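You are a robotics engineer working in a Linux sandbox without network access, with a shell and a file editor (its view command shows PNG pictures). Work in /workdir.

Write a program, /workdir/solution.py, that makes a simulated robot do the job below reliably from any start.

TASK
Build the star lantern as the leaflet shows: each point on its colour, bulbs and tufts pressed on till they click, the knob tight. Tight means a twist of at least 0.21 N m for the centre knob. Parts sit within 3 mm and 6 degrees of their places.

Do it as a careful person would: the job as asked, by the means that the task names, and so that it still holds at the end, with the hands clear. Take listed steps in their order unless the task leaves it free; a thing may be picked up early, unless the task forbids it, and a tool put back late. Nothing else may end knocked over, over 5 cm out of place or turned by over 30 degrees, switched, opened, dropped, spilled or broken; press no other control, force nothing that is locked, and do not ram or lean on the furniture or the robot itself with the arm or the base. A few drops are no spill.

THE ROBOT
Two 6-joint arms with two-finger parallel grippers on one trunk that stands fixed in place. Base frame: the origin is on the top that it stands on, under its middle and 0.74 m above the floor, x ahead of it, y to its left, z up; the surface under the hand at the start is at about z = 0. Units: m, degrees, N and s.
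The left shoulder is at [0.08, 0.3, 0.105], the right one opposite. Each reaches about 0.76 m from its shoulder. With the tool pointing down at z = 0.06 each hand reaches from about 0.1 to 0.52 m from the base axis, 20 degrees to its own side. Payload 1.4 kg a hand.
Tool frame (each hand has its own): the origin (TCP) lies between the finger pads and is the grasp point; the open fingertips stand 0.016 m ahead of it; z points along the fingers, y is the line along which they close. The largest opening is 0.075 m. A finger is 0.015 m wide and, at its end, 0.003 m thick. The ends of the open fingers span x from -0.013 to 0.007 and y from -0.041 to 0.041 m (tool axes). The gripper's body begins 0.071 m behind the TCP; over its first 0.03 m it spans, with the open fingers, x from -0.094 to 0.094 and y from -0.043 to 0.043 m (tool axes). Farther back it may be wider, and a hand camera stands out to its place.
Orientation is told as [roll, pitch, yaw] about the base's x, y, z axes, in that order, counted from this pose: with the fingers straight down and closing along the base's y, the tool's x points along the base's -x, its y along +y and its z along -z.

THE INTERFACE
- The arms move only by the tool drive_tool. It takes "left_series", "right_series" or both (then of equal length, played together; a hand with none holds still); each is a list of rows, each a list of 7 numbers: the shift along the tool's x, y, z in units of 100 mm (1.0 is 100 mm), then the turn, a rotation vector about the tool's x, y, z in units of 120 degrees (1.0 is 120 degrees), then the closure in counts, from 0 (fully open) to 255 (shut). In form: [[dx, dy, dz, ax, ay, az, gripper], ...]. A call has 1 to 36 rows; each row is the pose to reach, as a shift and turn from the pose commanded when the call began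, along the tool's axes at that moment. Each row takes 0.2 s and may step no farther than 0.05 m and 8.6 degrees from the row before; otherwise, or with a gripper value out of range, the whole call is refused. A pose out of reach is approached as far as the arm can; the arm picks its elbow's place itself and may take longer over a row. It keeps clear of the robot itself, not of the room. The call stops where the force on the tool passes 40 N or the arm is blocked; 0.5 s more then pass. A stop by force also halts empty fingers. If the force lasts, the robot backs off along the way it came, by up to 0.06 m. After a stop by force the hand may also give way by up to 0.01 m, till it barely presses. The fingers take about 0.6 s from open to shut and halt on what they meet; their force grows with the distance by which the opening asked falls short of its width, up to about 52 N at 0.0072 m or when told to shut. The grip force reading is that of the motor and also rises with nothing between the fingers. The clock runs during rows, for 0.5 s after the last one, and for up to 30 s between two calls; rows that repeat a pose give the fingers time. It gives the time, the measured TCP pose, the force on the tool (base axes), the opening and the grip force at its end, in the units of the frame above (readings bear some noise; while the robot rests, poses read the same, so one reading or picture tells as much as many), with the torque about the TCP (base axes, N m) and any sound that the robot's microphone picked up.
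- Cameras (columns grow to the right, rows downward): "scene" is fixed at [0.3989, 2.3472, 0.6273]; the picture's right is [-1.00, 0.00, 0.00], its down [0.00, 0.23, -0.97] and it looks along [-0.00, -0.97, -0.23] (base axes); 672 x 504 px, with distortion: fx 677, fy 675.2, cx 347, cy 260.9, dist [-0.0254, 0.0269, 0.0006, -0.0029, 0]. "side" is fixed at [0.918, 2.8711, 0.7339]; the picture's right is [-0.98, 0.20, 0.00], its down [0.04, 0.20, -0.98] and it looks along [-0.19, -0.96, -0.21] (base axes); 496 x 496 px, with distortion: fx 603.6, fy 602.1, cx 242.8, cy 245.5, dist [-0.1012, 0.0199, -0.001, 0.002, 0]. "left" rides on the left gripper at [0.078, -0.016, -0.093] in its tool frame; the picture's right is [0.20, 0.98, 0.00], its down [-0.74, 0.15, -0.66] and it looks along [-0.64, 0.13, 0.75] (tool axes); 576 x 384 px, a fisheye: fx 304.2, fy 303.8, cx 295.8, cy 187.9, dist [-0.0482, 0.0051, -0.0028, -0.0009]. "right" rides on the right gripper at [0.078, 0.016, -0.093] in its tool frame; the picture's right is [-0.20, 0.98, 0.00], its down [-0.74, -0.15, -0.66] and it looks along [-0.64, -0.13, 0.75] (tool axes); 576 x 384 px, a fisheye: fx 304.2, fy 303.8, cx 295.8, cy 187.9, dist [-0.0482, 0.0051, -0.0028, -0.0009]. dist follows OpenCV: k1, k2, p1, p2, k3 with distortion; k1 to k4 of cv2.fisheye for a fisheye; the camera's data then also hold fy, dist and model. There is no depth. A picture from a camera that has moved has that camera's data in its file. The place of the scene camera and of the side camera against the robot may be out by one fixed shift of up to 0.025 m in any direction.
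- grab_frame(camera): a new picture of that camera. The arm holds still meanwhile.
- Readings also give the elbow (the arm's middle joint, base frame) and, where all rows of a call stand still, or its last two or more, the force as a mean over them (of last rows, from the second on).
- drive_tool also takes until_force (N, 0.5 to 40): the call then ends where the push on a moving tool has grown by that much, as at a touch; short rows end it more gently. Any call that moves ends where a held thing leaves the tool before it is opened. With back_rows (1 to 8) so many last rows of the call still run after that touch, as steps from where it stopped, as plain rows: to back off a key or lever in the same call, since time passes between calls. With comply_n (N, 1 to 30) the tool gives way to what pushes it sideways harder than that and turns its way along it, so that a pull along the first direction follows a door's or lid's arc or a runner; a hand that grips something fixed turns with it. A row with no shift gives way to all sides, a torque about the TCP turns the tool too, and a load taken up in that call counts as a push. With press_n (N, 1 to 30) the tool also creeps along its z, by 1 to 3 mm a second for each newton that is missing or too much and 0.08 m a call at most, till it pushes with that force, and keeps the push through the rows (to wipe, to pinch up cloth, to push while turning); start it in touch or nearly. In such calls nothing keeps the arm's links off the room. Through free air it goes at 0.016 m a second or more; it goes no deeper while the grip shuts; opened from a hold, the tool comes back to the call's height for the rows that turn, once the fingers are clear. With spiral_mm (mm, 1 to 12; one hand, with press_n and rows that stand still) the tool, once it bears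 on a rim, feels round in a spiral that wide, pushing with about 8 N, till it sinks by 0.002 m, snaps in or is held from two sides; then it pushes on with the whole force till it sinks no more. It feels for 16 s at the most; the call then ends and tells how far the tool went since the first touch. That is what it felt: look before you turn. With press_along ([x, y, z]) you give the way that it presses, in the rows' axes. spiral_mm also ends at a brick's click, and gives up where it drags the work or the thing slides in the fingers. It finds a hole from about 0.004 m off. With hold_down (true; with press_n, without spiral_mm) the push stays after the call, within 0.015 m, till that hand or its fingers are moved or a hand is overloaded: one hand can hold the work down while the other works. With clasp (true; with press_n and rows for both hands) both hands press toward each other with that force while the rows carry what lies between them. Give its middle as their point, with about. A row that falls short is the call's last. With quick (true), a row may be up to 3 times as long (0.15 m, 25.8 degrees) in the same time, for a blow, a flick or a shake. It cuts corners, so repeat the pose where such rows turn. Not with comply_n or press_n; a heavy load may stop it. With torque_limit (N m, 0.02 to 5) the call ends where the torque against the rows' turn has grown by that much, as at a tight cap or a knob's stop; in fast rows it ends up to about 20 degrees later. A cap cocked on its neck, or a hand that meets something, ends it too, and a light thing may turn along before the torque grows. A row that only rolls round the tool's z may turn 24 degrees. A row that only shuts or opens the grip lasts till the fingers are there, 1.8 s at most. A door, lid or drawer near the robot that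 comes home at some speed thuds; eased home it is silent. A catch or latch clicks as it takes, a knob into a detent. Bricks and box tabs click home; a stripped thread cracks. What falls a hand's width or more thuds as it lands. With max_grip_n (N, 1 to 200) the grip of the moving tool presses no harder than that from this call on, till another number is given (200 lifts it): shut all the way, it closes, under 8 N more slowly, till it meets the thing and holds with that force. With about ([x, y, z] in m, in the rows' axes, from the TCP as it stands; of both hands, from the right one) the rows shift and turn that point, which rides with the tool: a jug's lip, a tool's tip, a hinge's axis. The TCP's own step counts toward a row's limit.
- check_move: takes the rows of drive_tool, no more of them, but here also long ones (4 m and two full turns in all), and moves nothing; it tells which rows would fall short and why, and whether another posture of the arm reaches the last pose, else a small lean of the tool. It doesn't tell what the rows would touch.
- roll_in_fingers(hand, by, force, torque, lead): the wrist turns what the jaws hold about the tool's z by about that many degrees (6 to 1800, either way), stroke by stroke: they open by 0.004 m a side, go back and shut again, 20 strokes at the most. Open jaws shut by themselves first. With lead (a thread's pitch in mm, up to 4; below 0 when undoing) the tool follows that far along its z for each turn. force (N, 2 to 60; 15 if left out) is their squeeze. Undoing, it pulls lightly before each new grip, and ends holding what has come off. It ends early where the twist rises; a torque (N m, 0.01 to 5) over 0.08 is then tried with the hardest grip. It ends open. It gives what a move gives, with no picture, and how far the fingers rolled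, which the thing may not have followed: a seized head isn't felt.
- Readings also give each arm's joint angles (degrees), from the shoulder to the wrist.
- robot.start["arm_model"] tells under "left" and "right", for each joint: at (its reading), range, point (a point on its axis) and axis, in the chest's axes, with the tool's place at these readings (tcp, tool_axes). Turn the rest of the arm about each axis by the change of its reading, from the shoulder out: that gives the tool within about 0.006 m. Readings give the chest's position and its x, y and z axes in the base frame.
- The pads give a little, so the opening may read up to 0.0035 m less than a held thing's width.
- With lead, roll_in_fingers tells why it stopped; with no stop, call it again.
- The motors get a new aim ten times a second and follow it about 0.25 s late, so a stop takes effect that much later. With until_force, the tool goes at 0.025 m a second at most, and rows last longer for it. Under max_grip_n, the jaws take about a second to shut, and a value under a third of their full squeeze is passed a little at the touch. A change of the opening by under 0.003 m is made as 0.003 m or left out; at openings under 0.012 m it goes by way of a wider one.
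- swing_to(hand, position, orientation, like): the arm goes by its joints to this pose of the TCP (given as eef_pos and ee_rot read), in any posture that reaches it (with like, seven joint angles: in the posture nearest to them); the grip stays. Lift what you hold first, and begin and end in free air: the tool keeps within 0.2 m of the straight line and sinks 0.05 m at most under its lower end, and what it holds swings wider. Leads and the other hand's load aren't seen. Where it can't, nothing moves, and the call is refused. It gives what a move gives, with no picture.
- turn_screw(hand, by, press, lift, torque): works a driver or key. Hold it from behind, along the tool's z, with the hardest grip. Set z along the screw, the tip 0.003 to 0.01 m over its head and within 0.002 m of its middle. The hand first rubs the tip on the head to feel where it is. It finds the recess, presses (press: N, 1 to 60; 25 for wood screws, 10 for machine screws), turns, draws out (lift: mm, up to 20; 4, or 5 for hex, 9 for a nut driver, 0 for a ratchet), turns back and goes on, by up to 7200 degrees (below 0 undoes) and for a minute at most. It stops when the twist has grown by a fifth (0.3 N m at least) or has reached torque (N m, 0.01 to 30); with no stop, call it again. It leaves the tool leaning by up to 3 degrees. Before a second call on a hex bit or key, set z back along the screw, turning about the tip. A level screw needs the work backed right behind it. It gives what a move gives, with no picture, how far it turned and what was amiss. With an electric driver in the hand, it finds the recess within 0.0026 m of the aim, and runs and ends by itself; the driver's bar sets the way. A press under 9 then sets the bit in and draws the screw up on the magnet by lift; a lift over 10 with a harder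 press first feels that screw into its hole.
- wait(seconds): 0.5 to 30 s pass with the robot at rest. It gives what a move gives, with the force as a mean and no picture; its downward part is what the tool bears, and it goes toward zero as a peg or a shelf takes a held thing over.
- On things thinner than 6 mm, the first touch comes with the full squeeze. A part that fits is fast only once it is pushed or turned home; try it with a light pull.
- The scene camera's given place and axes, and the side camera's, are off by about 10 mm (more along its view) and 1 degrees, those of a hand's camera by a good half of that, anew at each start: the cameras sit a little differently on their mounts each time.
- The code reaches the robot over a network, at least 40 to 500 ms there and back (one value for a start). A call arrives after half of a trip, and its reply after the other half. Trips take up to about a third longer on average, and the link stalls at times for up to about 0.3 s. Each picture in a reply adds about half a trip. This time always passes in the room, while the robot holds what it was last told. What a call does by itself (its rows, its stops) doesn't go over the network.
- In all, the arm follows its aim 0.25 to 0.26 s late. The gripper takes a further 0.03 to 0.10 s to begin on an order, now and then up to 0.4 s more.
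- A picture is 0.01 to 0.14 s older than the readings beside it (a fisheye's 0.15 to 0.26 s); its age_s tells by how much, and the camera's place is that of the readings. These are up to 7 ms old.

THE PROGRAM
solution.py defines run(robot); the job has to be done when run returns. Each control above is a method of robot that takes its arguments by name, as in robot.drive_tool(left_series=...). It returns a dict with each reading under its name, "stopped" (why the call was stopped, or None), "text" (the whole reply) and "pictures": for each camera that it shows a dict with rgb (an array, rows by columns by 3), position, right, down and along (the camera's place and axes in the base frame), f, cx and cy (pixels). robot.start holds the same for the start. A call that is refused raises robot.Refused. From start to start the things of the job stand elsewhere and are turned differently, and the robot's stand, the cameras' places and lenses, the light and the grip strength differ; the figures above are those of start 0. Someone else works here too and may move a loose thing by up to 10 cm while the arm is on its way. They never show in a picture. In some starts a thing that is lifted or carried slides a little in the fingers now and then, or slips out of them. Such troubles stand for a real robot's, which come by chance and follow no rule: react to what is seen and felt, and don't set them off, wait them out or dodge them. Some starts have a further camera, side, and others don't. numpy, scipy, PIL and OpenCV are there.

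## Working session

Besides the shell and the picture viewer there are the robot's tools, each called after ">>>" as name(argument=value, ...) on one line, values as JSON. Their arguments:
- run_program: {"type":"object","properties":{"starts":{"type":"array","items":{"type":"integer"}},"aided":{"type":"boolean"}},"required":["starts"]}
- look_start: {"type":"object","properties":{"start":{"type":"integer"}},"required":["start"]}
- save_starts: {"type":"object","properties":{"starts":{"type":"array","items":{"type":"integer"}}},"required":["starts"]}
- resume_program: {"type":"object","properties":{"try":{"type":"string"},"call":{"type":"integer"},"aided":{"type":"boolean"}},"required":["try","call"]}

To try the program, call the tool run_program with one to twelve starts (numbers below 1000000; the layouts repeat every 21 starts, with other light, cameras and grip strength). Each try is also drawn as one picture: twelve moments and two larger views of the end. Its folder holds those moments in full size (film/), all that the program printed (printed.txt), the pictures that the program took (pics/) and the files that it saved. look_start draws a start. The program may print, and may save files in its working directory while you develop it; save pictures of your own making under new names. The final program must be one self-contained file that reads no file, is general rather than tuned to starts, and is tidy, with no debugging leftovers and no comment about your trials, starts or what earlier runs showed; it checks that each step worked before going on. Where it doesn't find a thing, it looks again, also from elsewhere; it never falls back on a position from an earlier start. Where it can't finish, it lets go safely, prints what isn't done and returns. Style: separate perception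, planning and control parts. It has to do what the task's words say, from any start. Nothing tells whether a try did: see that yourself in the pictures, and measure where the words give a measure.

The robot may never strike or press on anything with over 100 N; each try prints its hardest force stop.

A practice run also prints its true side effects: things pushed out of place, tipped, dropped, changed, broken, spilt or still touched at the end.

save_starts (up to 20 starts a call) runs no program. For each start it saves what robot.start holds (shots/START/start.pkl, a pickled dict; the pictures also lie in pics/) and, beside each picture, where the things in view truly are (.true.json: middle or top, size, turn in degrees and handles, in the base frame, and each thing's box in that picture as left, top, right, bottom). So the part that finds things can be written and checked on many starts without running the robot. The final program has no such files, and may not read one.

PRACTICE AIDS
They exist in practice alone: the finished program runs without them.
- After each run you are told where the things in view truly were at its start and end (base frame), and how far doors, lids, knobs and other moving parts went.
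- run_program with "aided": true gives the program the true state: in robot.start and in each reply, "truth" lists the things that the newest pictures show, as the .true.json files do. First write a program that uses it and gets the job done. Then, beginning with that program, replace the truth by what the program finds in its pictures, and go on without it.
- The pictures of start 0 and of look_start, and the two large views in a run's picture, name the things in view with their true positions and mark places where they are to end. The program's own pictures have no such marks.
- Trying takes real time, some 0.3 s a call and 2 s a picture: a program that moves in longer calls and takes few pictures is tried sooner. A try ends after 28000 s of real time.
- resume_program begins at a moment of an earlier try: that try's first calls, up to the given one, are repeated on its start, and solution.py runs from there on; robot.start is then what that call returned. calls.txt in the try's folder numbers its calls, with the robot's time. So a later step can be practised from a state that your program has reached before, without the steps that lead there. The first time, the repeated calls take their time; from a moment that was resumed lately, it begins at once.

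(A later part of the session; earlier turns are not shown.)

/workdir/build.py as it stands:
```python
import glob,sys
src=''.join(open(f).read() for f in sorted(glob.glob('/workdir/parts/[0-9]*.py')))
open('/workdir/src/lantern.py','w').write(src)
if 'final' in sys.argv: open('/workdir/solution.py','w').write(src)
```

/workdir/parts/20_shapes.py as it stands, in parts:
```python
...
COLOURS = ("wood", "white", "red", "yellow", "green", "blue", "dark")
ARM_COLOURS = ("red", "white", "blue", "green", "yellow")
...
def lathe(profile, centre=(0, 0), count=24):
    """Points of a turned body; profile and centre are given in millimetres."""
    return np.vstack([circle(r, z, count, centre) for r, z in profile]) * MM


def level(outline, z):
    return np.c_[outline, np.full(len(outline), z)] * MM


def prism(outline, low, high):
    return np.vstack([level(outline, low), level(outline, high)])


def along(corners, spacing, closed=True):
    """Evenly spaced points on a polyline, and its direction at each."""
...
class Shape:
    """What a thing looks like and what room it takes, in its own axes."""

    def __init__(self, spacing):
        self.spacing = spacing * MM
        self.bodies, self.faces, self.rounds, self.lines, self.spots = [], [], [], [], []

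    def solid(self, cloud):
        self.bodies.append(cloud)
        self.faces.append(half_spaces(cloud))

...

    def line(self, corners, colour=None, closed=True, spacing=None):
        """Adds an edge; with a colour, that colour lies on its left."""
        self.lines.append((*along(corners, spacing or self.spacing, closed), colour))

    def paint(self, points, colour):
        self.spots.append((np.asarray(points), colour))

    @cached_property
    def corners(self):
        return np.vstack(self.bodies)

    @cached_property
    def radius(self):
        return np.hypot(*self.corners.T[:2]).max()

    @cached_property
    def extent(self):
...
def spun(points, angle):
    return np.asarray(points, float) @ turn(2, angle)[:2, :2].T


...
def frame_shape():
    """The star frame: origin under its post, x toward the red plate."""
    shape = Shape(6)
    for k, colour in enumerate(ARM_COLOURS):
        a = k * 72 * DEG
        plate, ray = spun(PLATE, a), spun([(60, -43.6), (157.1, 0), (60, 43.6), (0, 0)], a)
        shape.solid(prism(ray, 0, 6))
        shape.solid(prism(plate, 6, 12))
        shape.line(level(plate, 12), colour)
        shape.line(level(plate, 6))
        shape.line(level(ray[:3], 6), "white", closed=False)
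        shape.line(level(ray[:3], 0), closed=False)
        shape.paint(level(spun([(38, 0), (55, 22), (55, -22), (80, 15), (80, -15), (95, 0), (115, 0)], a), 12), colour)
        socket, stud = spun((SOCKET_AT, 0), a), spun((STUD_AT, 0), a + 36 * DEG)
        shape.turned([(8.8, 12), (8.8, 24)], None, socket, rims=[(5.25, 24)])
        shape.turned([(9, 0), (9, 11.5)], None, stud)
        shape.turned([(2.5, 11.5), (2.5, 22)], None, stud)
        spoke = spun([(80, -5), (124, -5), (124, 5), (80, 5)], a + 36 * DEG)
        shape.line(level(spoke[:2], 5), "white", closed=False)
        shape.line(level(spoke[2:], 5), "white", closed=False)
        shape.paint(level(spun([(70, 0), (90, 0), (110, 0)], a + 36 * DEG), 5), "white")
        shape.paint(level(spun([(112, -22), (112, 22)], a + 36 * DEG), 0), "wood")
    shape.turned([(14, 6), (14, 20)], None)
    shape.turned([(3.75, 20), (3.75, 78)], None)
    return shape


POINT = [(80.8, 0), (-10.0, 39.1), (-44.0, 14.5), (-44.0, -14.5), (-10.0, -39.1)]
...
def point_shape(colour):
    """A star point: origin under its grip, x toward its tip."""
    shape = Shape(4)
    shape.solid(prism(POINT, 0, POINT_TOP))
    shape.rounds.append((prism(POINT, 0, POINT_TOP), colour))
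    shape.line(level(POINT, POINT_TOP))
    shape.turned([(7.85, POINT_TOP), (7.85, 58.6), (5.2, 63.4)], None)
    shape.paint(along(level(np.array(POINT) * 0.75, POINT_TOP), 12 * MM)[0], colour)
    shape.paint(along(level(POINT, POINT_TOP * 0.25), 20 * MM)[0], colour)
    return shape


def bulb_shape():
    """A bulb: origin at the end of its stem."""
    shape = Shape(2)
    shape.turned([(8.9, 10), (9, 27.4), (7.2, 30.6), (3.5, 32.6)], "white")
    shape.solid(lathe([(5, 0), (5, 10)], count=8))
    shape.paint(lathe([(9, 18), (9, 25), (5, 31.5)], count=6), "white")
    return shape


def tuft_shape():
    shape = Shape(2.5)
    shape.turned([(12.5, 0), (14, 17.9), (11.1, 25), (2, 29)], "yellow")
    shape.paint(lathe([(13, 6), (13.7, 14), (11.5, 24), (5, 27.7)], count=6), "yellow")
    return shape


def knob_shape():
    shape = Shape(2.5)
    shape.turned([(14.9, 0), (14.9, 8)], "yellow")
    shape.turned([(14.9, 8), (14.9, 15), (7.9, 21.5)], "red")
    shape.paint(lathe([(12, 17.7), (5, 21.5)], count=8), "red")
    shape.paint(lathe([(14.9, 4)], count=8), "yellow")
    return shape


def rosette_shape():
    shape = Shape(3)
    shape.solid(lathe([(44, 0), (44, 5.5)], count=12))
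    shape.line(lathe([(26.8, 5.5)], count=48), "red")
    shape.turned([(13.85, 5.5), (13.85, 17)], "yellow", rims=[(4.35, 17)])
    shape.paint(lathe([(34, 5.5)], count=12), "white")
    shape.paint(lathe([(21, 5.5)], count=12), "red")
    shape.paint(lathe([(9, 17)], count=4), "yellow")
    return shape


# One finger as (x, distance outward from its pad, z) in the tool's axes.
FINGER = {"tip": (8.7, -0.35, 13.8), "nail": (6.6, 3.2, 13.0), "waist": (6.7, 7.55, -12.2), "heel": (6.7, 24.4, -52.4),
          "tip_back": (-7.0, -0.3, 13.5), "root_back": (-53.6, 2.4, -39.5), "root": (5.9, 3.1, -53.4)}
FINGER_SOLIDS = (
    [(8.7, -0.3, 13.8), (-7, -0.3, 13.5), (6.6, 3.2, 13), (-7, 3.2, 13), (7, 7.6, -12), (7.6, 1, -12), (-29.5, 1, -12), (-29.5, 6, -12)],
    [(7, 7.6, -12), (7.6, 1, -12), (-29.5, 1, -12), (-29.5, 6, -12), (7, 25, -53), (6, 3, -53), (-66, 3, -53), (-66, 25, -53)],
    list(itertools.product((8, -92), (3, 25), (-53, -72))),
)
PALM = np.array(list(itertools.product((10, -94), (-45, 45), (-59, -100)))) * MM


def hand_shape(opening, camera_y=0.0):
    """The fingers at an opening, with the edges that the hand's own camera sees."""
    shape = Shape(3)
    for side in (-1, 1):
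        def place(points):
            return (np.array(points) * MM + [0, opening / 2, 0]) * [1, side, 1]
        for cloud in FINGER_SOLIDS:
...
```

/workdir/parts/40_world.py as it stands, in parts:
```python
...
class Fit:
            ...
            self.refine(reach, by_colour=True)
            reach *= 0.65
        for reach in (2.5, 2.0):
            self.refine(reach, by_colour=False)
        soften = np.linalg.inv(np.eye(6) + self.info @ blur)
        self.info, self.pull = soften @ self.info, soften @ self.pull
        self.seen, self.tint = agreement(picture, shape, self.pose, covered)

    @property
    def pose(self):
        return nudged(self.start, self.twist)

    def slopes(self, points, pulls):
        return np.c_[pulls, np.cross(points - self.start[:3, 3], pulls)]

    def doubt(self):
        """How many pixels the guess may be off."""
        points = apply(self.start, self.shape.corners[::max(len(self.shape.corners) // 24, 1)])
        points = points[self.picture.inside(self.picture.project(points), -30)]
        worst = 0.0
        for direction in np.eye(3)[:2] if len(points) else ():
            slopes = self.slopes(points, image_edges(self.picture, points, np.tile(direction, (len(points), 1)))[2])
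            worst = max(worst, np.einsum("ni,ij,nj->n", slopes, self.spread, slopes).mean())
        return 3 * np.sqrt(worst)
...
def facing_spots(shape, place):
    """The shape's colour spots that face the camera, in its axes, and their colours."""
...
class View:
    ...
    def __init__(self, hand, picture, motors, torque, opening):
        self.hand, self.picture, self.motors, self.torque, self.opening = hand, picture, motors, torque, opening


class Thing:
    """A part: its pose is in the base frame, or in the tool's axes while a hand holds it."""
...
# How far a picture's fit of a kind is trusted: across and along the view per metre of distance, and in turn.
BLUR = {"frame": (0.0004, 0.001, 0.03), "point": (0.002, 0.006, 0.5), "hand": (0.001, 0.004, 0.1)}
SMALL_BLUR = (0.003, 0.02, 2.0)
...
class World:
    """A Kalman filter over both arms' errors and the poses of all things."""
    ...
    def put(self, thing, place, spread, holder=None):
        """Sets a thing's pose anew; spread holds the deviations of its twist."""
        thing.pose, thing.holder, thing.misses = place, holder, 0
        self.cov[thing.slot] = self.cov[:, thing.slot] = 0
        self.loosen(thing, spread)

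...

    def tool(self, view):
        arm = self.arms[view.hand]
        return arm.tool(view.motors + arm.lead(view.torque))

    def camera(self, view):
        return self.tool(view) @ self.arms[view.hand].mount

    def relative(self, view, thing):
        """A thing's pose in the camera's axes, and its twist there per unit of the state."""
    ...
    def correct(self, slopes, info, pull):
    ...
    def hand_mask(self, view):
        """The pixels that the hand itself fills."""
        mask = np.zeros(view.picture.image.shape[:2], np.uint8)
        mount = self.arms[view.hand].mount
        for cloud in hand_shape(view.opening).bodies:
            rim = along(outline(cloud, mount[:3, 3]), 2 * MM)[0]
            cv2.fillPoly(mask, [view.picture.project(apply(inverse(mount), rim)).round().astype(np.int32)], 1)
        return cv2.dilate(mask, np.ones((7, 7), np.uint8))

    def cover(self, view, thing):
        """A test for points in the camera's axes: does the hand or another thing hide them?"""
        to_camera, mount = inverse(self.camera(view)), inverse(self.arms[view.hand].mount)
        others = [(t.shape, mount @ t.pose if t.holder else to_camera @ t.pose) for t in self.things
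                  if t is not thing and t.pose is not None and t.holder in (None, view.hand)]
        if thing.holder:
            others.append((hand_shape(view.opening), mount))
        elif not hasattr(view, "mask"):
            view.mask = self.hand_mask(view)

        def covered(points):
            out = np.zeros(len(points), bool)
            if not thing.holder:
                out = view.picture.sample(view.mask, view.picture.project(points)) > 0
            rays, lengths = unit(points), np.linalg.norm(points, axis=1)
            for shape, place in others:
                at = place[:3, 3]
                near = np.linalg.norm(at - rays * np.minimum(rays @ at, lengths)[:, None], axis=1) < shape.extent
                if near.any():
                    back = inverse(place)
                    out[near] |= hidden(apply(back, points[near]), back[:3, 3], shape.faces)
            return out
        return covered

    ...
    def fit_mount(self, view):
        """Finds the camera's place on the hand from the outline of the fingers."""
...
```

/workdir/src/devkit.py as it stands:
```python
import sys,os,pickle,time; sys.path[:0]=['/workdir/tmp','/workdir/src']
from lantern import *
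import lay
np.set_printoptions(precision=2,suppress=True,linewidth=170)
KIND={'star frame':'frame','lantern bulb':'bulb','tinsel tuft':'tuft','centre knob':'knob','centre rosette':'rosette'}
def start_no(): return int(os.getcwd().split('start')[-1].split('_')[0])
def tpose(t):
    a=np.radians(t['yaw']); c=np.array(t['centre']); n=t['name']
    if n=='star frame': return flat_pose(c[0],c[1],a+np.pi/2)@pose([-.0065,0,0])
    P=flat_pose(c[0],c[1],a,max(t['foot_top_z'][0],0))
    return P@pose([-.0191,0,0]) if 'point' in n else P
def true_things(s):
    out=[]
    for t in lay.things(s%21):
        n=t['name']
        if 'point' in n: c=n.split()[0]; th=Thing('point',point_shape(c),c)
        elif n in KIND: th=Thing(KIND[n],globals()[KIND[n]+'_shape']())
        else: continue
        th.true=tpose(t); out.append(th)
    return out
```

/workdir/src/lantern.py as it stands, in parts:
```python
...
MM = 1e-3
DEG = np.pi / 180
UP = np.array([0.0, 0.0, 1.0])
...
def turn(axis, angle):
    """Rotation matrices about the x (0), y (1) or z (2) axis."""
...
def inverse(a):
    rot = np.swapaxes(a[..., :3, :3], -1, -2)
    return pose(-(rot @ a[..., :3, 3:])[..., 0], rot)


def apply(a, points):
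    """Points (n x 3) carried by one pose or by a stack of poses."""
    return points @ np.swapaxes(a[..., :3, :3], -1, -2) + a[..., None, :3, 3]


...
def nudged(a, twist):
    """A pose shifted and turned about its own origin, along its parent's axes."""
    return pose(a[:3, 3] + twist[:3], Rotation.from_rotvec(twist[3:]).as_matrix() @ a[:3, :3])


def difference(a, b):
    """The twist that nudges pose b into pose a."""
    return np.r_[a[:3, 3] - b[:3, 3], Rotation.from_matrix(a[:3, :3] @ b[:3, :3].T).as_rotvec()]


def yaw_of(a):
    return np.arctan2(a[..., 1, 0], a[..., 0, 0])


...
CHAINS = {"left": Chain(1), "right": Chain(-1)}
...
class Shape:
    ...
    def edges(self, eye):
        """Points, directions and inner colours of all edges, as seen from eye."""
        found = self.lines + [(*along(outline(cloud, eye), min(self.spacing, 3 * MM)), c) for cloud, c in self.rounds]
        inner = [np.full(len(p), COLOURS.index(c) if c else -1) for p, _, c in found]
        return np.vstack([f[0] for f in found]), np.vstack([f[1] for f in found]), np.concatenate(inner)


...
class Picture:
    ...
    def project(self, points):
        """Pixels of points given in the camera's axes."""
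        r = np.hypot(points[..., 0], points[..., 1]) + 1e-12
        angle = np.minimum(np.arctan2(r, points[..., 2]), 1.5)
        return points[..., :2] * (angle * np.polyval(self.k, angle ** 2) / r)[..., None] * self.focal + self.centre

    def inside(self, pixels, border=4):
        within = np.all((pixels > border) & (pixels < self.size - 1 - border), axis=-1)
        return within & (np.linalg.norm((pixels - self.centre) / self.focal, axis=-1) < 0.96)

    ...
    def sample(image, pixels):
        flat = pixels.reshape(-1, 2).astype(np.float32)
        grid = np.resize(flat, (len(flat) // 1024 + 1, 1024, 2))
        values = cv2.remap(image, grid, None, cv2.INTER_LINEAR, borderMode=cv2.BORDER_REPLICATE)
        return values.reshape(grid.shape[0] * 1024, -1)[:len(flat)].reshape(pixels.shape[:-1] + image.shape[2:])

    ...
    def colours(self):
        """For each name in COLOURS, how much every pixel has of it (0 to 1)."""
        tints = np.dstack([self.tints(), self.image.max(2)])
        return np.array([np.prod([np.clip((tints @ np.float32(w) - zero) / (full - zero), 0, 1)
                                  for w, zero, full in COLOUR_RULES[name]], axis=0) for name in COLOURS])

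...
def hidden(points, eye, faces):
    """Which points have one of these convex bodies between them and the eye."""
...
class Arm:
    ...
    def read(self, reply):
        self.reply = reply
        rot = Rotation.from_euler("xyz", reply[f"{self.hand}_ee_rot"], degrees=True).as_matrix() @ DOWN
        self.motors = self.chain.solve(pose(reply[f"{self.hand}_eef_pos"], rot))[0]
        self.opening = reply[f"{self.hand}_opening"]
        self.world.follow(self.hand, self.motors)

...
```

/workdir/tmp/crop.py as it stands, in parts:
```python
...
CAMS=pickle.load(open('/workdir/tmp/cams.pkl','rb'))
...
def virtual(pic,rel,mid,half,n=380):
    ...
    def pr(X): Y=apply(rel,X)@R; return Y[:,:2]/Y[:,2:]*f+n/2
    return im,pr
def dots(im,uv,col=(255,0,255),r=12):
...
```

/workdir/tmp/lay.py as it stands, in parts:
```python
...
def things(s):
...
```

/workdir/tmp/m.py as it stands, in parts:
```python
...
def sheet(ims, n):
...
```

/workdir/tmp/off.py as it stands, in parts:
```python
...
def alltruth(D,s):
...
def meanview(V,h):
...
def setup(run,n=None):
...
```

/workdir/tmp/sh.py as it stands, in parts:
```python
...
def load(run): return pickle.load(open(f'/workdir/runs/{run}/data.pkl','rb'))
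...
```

View /workdir/tmp/a.png

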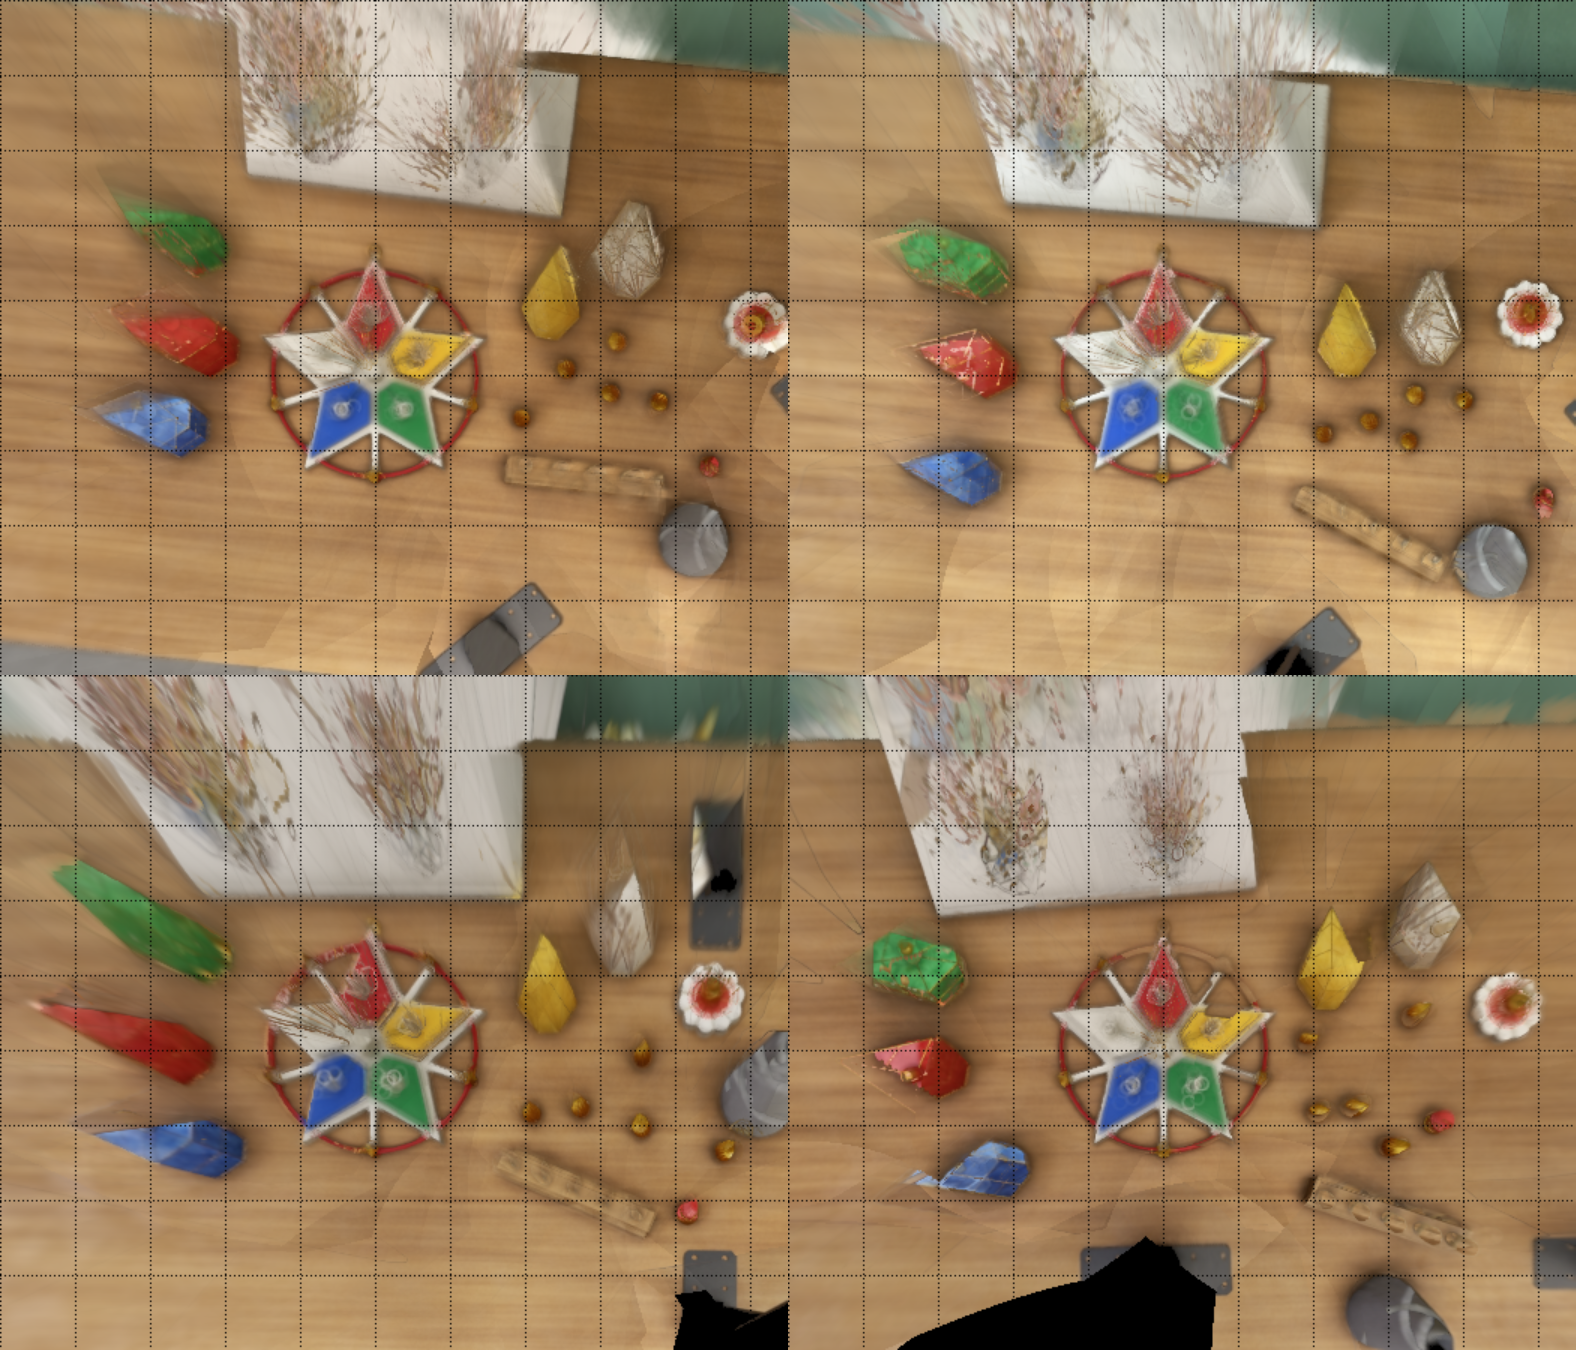

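```bash
cd /workdir && python - <<'E'
p='parts/20_shapes.py'; s=open(p).read()
s=s.replace('''    def __init__(self, spacing):
        self.spacing = spacing * MM
        self.bodies, self.faces, self.rounds, self.lines, self.spots = [], [], [], [], []
''','''    def __init__(self, spacing, round_about_z=False):
        self.spacing, self.round = spacing * MM, round_about_z
        self.bodies, self.faces, self.rounds, self.lines, self.spots, self.halo = [], [], [], [], [], []
''')
s=s.replace('''    @cached_property
    def corners''','''    def surround(self, points):
        """Adds places that show bare wood while the thing stands by itself."""
        self.halo.append((points, "wood"))

    @cached_property
    def corners''')
s=s.replace('''        shape.paint(level(spun([(112, -22), (112, 22)], a + 36 * DEG), 0), "wood")
''','''        shape.surround(level(spun([(112, -22), (112, 22)], a + 36 * DEG), 0))
''')
s=s.replace('''20 * MM)[0], colour)
''','''20 * MM)[0], colour)
    shape.surround(along(level(np.array(POINT) * 1.45, 0), 25 * MM)[0])
''')
s=s.replace('''    shape = Shape(2)
''','''    shape = Shape(2, True)
''').replace('Shape(2.5)','Shape(2.5, True)').replace('''def rosette_shape():
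    shape = Shape(3)''','''def rosette_shape():
    shape = Shape(3, True)''')
s=s.replace('''count=6), "white")
''','''count=6), "white")
    shape.surround(lathe([(21, 16)], count=12))
''').replace('''count=6), "yellow")
''','''count=6), "yellow")
    shape.surround(lathe([(27, 8)], count=12))
''').replace('''count=8), "yellow")
''','''count=8), "yellow")
    shape.surround(lathe([(27, 5)], count=12))
''').replace('''count=4), "yellow")
    return shape
''','''count=4), "yellow")
    shape.surround(lathe([(54, 0)], count=12))
    return shape


def leaflet_shape():
    """The leaflet with the wall behind it: origin in the middle of its front edge, x toward the wall."""
    shape = Shape(8)
    shape.solid(np.array([(x, y, z) for x, z in ((0, 0), (96, 265), (193, 0)) for y in (-210, 210)]) * MM)
    shape.solid(np.array(list(itertools.product((205, 300), (-1500, 1500), (0, 900)))) * MM)
    shape.line(np.array([(96, 210, 265), (0, 210, 0), (0, -210, 0), (96, -210, 265)]) * MM, "white", closed=False)
    shape.paint(along(np.array([(40, 200, 110), (4, 200, 11), (4, -200, 11), (40, -200, 110)]) * MM, 20 * MM, False)[0], "white")
    shape.surround(along(level([(20, 230), (-18, 230), (-18, -230), (20, -230)], 0), 20 * MM, False)[0])
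    return shape


def block_shape():
    shape = Shape(4)
    shape.solid(prism(list(itertools.product((-105, 105), (-17, 17))), 0, 16))
    return shape
''')
open(p,'w').write(s)

p='parts/40_world.py'; s=open(p).read()
s=s.replace('''    @property
    def pose(self):
        return nudged(self.start, self.twist)
''','''    @property
    def pose(self):
        return nudged(self.start, self.twist)

    @property
    def good(self):
        return self.count >= 10 and self.match > 0.5 and self.tint > 0.55 and self.seen > 0.25
''')
s=s.replace('''self.hand, self.picture, self.motors, self.torque, self.opening = hand, picture, motors, torque, opening
''','''self.hand, self.picture, self.motors, self.torque, self.opening = hand, picture, motors, torque, opening
        self.mask = None
''')
s=s.replace('''        mask = np.zeros(view.picture.image.shape[:2], np.uint8)
''','''        if view.mask is not None:
            return view.mask
        mask = np.zeros(view.picture.image.shape[:2], np.uint8)
''').replace('''        return cv2.dilate(mask, np.ones((7, 7), np.uint8))
''','''        view.mask = cv2.dilate(mask, np.ones((7, 7), np.uint8))
        return view.mask

    def in_sight(self, view, points):
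        """The pixels of points in the base frame, and whether they lie in the picture and off the hand."""
        pixels = view.picture.project((points - self.camera(view)[:3, 3]) @ self.camera(view)[:3, :3])
        return pixels, view.picture.inside(pixels) & (view.picture.sample(self.hand_mask(view), pixels) == 0)
''').replace('''        elif not hasattr(view, "mask"):
            view.mask = self.hand_mask(view)
''','').replace("view.picture.sample(view.mask, view.picture.project(points))","view.picture.sample(self.hand_mask(view), view.picture.project(points))")
s=s.replace('''"hand": (0.001, 0.004, 0.1)}''','''"hand": (0.001, 0.004, 0.1),
        "leaflet": (0.02, 0.05, 3.0)}''')
open(p,'w').write(s)
E
cat > parts/45_search.py <<'E'


# =============================================================================
# Perception: finding things and keeping track of them
# =============================================================================

AREA = (-0.15, 0.95), (-0.65, 0.85)
STANDING = {"bulb": 6 * MM}
NEW_SPREAD = np.array([0.012, 0.012, 0.0003, 0.002, 0.002, 0.15])


def table_grid(step, area=AREA):
    x, y = np.meshgrid(*[np.arange(low, high, step) for low, high in area])
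    return np.c_[x.ravel(), y.ravel(), np.zeros(x.size)]


def votes(world, views, spots, places):
    """How well colour spots agree with the views, for each place (-0.5 to 0.5)."""
    total, weight = np.zeros(len(places)), np.full(len(places), 0.4)
    count = sum(len(points) for points, _ in spots)
    for view in views:
        distance = np.linalg.norm(places[:, :3, 3] - world.camera(view)[:3, 3], axis=1)
        nearness = np.minimum(0.3 / distance, 1.2) ** 2 / count
        for points, colour in spots:
            pixels, seen = world.in_sight(view, apply(places, points))
            shares = view.picture.sample(view.picture.colours[COLOURS.index(colour)], pixels)
            total += nearness * (seen * (shares - 0.5)).sum(1)
            weight += nearness * seen.sum(1)
    return total / weight


def taken(world, points, but, margin=0.0):
    """Which points lie over another thing, or within margin of it."""
    out = np.zeros(len(points), bool)
    for thing in world.things:
        if thing not in but and thing.pose is not None and not thing.holder:
            local = apply(inverse(thing.pose), points)
            local[:, 2] = 3 * MM
            if thing.kind == "frame" or thing.shape.round:
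                out |= np.hypot(local[:, 0], local[:, 1]) < min(thing.shape.radius, 0.145) + margin
            else:
                out |= np.any([(local @ faces[:, :3].T + faces[:, 3]).max(1) < margin for faces in thing.shape.faces], axis=0)
    return out


def candidates(world, views, thing, area):
    """The likeliest places of a thing that stands on the table, best first."""
    shape = thing.shape
    step = np.clip(shape.radius / 3.5, 3.5 * MM, 15 * MM)
    cells = table_grid(step, area) + UP * STANDING.get(thing.kind, 0)
    cells = cells[~taken(world, cells, [thing] + [t for t in world.things if t.kind == "block"], 6 * MM)]
    points, colour = min(shape.spots, key=lambda spots: np.hypot(*spots[0].T[:2]).min())
    key = [(points[[np.hypot(*points.T[:2]).argmin()]] * [0, 0, 1], colour)]
    score = votes(world, views, key, pose(cells))
    if shape.round:
        score += votes(world, views, [(shape.halo[0][0][::3], "wood")], pose(cells)) - (score < 0)
    cells = cells[np.argsort(-score)[:2500 if thing.kind in ("frame", "leaflet") else 400]]
    yaws = np.arange(0, 360, 360 if shape.round else 15) * DEG
    places = pose(cells[:, None], turn(2, yaws)).reshape(-1, 4, 4)
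    spots = shape.spots + shape.halo
    for stride, kept in ((4, 600), (1, 600)):
        score = votes(world, views, [(p[::stride], c) for p, c in spots], places)
        best = np.argsort(-score)[:kept]
        places, score = places[best], score[best]
    found = []
    for place in places[score > 0.05]:
        if all(np.linalg.norm(place[:3, 3] - other[:3, 3]) > 3 * step for other in found):
            found.append(place)
    return found


def expected(world, view, thing):
    """Whether enough of a thing should show in a view to be worth a fit."""
    place = world.relative(view, thing)[0]
    if np.linalg.norm(place[:3, 3]) > min(0.3 + 8 * thing.shape.radius, 0.8):
        return False
    points = facing_spots(thing.shape, place)[0]
    seen = view.picture.inside(view.picture.project(points))
    return seen.mean() > 0.3 and (seen & ~world.cover(view, thing)(points)).mean() > (0.25 if thing.shape.radius > 0.1 else 0.55)


def confirm(world, views, thing):
    """Fits a thing in the views that should show it; returns how many agree and how many do not."""
    views = [view for view in views if expected(world, view, thing)]
    views.sort(key=lambda view: np.linalg.norm(world.relative(view, thing)[0][:3, 3]))
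    agreed = 0
    for view in views:
        fit, slopes = world.fit(view, thing)
        if fit.good:
            world.correct(slopes, fit.info, fit.pull)
            agreed += 1
    return agreed, len(views) - agreed


def find(world, views, things, area=AREA):
    """Looks for things of one kind in the views, and takes those that the views bear out into the world."""
    missing = [thing for thing in things if thing.pose is None]
    for place in candidates(world, views, missing[0], area)[:len(missing) + 4] if missing else ():
        thing = missing[0]
        if taken(world, place[None, :3, 3], [t for t in world.things if t.kind == "block"])[0]:
            continue
        before = world.snapshot()
        world.put(thing, place, NEW_SPREAD * [1, 1, 1, 1, 1, not thing.shape.round])
        agreed, refused = confirm(world, views, thing)
        if agreed > refused / 2 and agreed >= min(len(views), 2) - (refused == 0):
            missing.pop(0)
            if not missing:
                break
        else:
            world.restore(before)
    return not missing
E
python - <<'E'
p='/workdir/parts/40_world.py'; s=open(p).read()
s=s.replace('''    def tool(self, view):
        arm =''','''    def snapshot(self):
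        return self.cov.copy(), [arm.errors.copy() for arm in self.arms.values()], [thing.pose for thing in self.things]

    def restore(self, snapshot):
        self.cov, errors, poses = snapshot
        for arm, values in zip(self.arms.values(), errors):
            arm.errors = values
        for thing, place in zip(self.things, poses):
            thing.pose = place

    def tool(self, view):
        arm =''')
open(p,'w').write(s)
E
python build.py; cat > tmp/t2.py <<'E'
from off import *
import devkit
def all_things():
    return [Thing('frame',frame_shape()),Thing('leaflet',leaflet_shape())]+[Thing('point',point_shape(c),c) for c in ARM_COLOURS]+[Thing('rosette',rosette_shape()),Thing('knob',knob_shape())]+[Thing('tuft',tuft_shape()) for _ in range(5)]+[Thing('bulb',bulb_shape()) for _ in range(5)]
for run,n in [('006_start8',None),('006_start2',None),('006_start1',None),('006_start5',39),('005_start0',None)]:
    D=load(run); W=World(all_things()); V=views(D,W,n); s=int(run.split('start')[1]); TT=[t for t in alltruth(D,s)]
    for h in CHAINS: W.fit_mount(meanview(V,h))
    V=V[:4]+V[4::len(V)//14]; print(run,len(V)); groups={}
    for t in W.things: groups.setdefault(t.name,[]).append(t)
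    for name,g in groups.items():
        t0=time.time(); find(W,V,g); print(' ',name,sum(t.pose is not None for t in g),f'{time.time()-t0:.1f}s',end=';')
    fr=W.things[0]; A=tpose([t for t in TT if t['name']=='star frame'][0])@inverse(fr.pose); print()
    for t in W.things[1:]:
        if t.pose is None: continue
        if t.kind=='leaflet': rel=inverse(fr.pose)@t.pose; print('   leaflet',rel[:2,3],np.degrees(yaw_of(rel))); continue
        c=[tpose(u) for u in TT if t.kind in u['name'] and (t.colour or '') in u['name'] and 'block' not in u['name']]
        print('  ',t.name,min([np.linalg.norm((A@t.pose-p)[:2,3])*1000 for p in c]+[999]).__round__(1),end='')
    print()
E
cd tmp; python t2.py
```

```text
006_start8 19
  frame 1 8.6s;  leaflet 1 4.1s;  red point 1 0.8s;  white point 1 1.2s;  blue point 1 0.9s;  green point 1 0.9s;  yellow point 1 0.9s;  rosette 1 0.5s;  knob 1 2.2s;  tuft 5 2.9s;  bulb 5 3.3s;
   leaflet [ 0.25 -0.04] -7.161991106568324
   red point 1.7   white point 1.0   blue point 10.4   green point 4.0   yellow point 1.4   rosette 1.0   knob 999   tuft 0.8   tuft 0.7   tuft 0.1   tuft 1.0   tuft 66.7   bulb 0.2   bulb 0.7   bulb 0.5   bulb 0.2   bulb 0.5
006_start2 19
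  frame 1 7.1s;  leaflet 1 4.3s;  red point 1 1.0s;  white point 1 1.0s;  blue point 1 0.9s;  green point 1 0.9s;  yellow point 1 1.0s;  rosette 0 0.5s;  knob 1 2.3s;  tuft 5 3.0s;  bulb 5 4.3s;
   leaflet [ 0.22 -0.  ] -3.452559074805094
   red point 6.8   white point 373.8   blue point 0.5   green point 17.7   yellow point 10.4   knob 999   tuft 9.2   tuft 13.0   tuft 10.4   tuft 57.6   tuft 11.8   bulb 13.6   bulb 0.3   bulb 0.6   bulb 11.2   bulb 0.7
006_start1 19
  frame 1 11.0s;  leaflet 1 5.3s;  red point 1 1.3s;  white point 0 1.5s;  blue point 1 1.3s;  green point 1 1.2s;  yellow point 1 1.2s;  rosette 1 0.6s;  knob 1 2.7s;  tuft 5 2.9s;  bulb 5 2.6s;
   leaflet [0.2  0.02] -0.2855071475780297
   red point 8.1   blue point 8.8   green point 3.0   yellow point 1.0   rosette 1.9   knob 0.7   tuft 0.4   tuft 0.7   tuft 1.2   tuft 0.8   tuft 112.0   bulb 0.4   bulb 0.4   bulb 0.3   bulb 0.7   bulb 0.6
006_start5 22
  frame 1 9.1s;  leaflet 1 3.7s;  red point 1 0.8s;  white point 0 1.3s;  blue point 1 0.7s;  green point 1 0.7s;  yellow point 1 0.8s;  rosette 1 0.4s;  knob 1 1.9s;  tuft 5 2.4s;  bulb 5 2.8s;
   leaflet [0.19 0.09] 5.4928732787208014
   red point 4.6   blue point 9.2   green point 4.2   yellow point 21.6   rosette 4.7   knob 999   tuft 2.0   tuft 3.3   tuft 3.1   tuft 2.7   tuft 3.2   bulb 1.1   bulb 1.1   bulb 2.1   bulb 2.4   bulb 3.5
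005_start0 19
  frame 0 7.1s;  leaflet 1 4.1s;  red point 1 0.9s;  white point 1 1.0s;  blue point 1 1.0s;  green point 1 1.0s;  yellow point 1 1.0s;  rosette 1 0.5s;  knob 1 2.4s;  tuft 5 3.1s;  bulb 3 4.1s;Traceback (most recent call last):
  File "/workdir/tmp/t2.py", line 12, in <module>
    fr=W.things[0]; A=tpose([t for t in TT if t['name']=='star frame'][0])@inverse(fr.pose); print()
                                                                           ~~~~~~~^^^^^^^^^
  File "/workdir/src/lantern.py", line 51, in inverse
    rot = np.swapaxes(a[..., :3, :3], -1, -2)
                      ~^^^^^^^^^^^^^
TypeError: 'NoneType' object is not subscriptable
```

```bash
cd /workdir/tmp; cat > t3.py <<'E'
from crop import *
rng=np.random.default_rng(1); kinds=sys.argv[1].split(','); sp=float(sys.argv[2]); ims=[]
R={}
for run in ['006_start8','006_start1','005_start0']:
    cams,th,err=CAMS[run]; W,V=setup(run,len(cams))
    for h in CHAINS: W.arms[h].errors=err[h]
    W.cov*=0
    for t,(k,c,P) in zip(W.things,th): t.pose=t.true=P
    for i,v in list(enumerate(V))[::2]:
        if (run,v.hand) in (('006_start5','right'),('006_start1','right')): continue
        for t in W.things:
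            if t.kind not in kinds or not expected(W,v,t): continue
            S=np.array([sp,sp,.002,.01,.01,sp*12*(not t.shape.round)]); W.put(t,nudged(t.true,rng.normal(0,1,6)*S*[1,1,0,0,0,1]*.8),S); f,_=W.fit(v,t); t.pose=t.true
            d=difference(W.camera(v)@f.pose,t.true); e=np.linalg.norm(d[:2])*1000; dist=np.linalg.norm(f.pose[:3,3]); R.setdefault(t.name,[]).append((f.good,e,abs(d[5])*57.3,f.match,f.tint,dist))
            if (not f.good or e>4) and dist<.4 and len(ims)<24 and rng.random()<float(sys.argv[3]):
                v.picture.raw=v.e['pic']['rgb']; im,pr=virtual(v.picture,f.pose,[.01*(t.kind=='point'),0,.02],t.shape.radius*1.5+.01,250); eye=inverse(f.pose)[:3,3]; P,T,inn=t.shape.edges(eye); dots(im,pr(P[~hidden(P,eye,t.shape.faces)]))
                cv2.putText(im,f'e{e:.0f} m{f.match:.2f} t{f.tint:.2f} s{f.seen:.2f}',(3,14),0,.45,(0,255,255),1); ims.append(im)
        v.picture.__dict__.pop('colours',None)
for k,r in R.items():
    r=np.array(r); n=r[:,5]<.35; g=r[:,0]>0; print(k,len(r),'good near',g[n].mean().round(2),'far',g[~n].mean().round(2),'err',np.percentile(r[g,1],[50,90,100]).round(1),'yaw',np.percentile(r[g,2],[50,90]).round(1),'match',np.percentile(r[r[:,1]<3,3],[10,50]).round(2),np.percentile(np.r_[r[r[:,1]>6,3],0],[50,90]).round(2),'tint',np.percentile(r[:,4],[10,50]).round(2))
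cv2.imwrite('a.png',sheet(ims,6))
E
python t3.py point .01 .8 | grep -v mount
```

```text
yellow point 41 good near 0.86 far 1.0 err [1.6 3.3 6.9] yaw [0.4 1.7] match [0.88 0.94] [0.56 0.93] tint [0.78 1.  ]
red point 32 good near 1.0 far 0.89 err [ 2.9  6.1 45. ] yaw [1.5 2.8] match [0.85 0.88] [0.57 0.92] tint [0.72 0.91]
blue point 34 good near 1.0 far 0.93 err [ 2.5  6.4 30. ] yaw [1.  2.2] match [0.86 0.92] [0.54 0.94] tint [0.73 0.85]
green point 31 good near 1.0 far 0.97 err [ 4.   8.3 18. ] yaw [2.5 9. ] match [0.88 0.91] [0.87 0.95] tint [0.66 0.78]
white point 30 good near 0.94 far 1.0 err [1.9 4.1 5. ] yaw [0.3 0.7] match [0.94 0.98] [0.17 0.3 ] tint [0.86 0.94]
```

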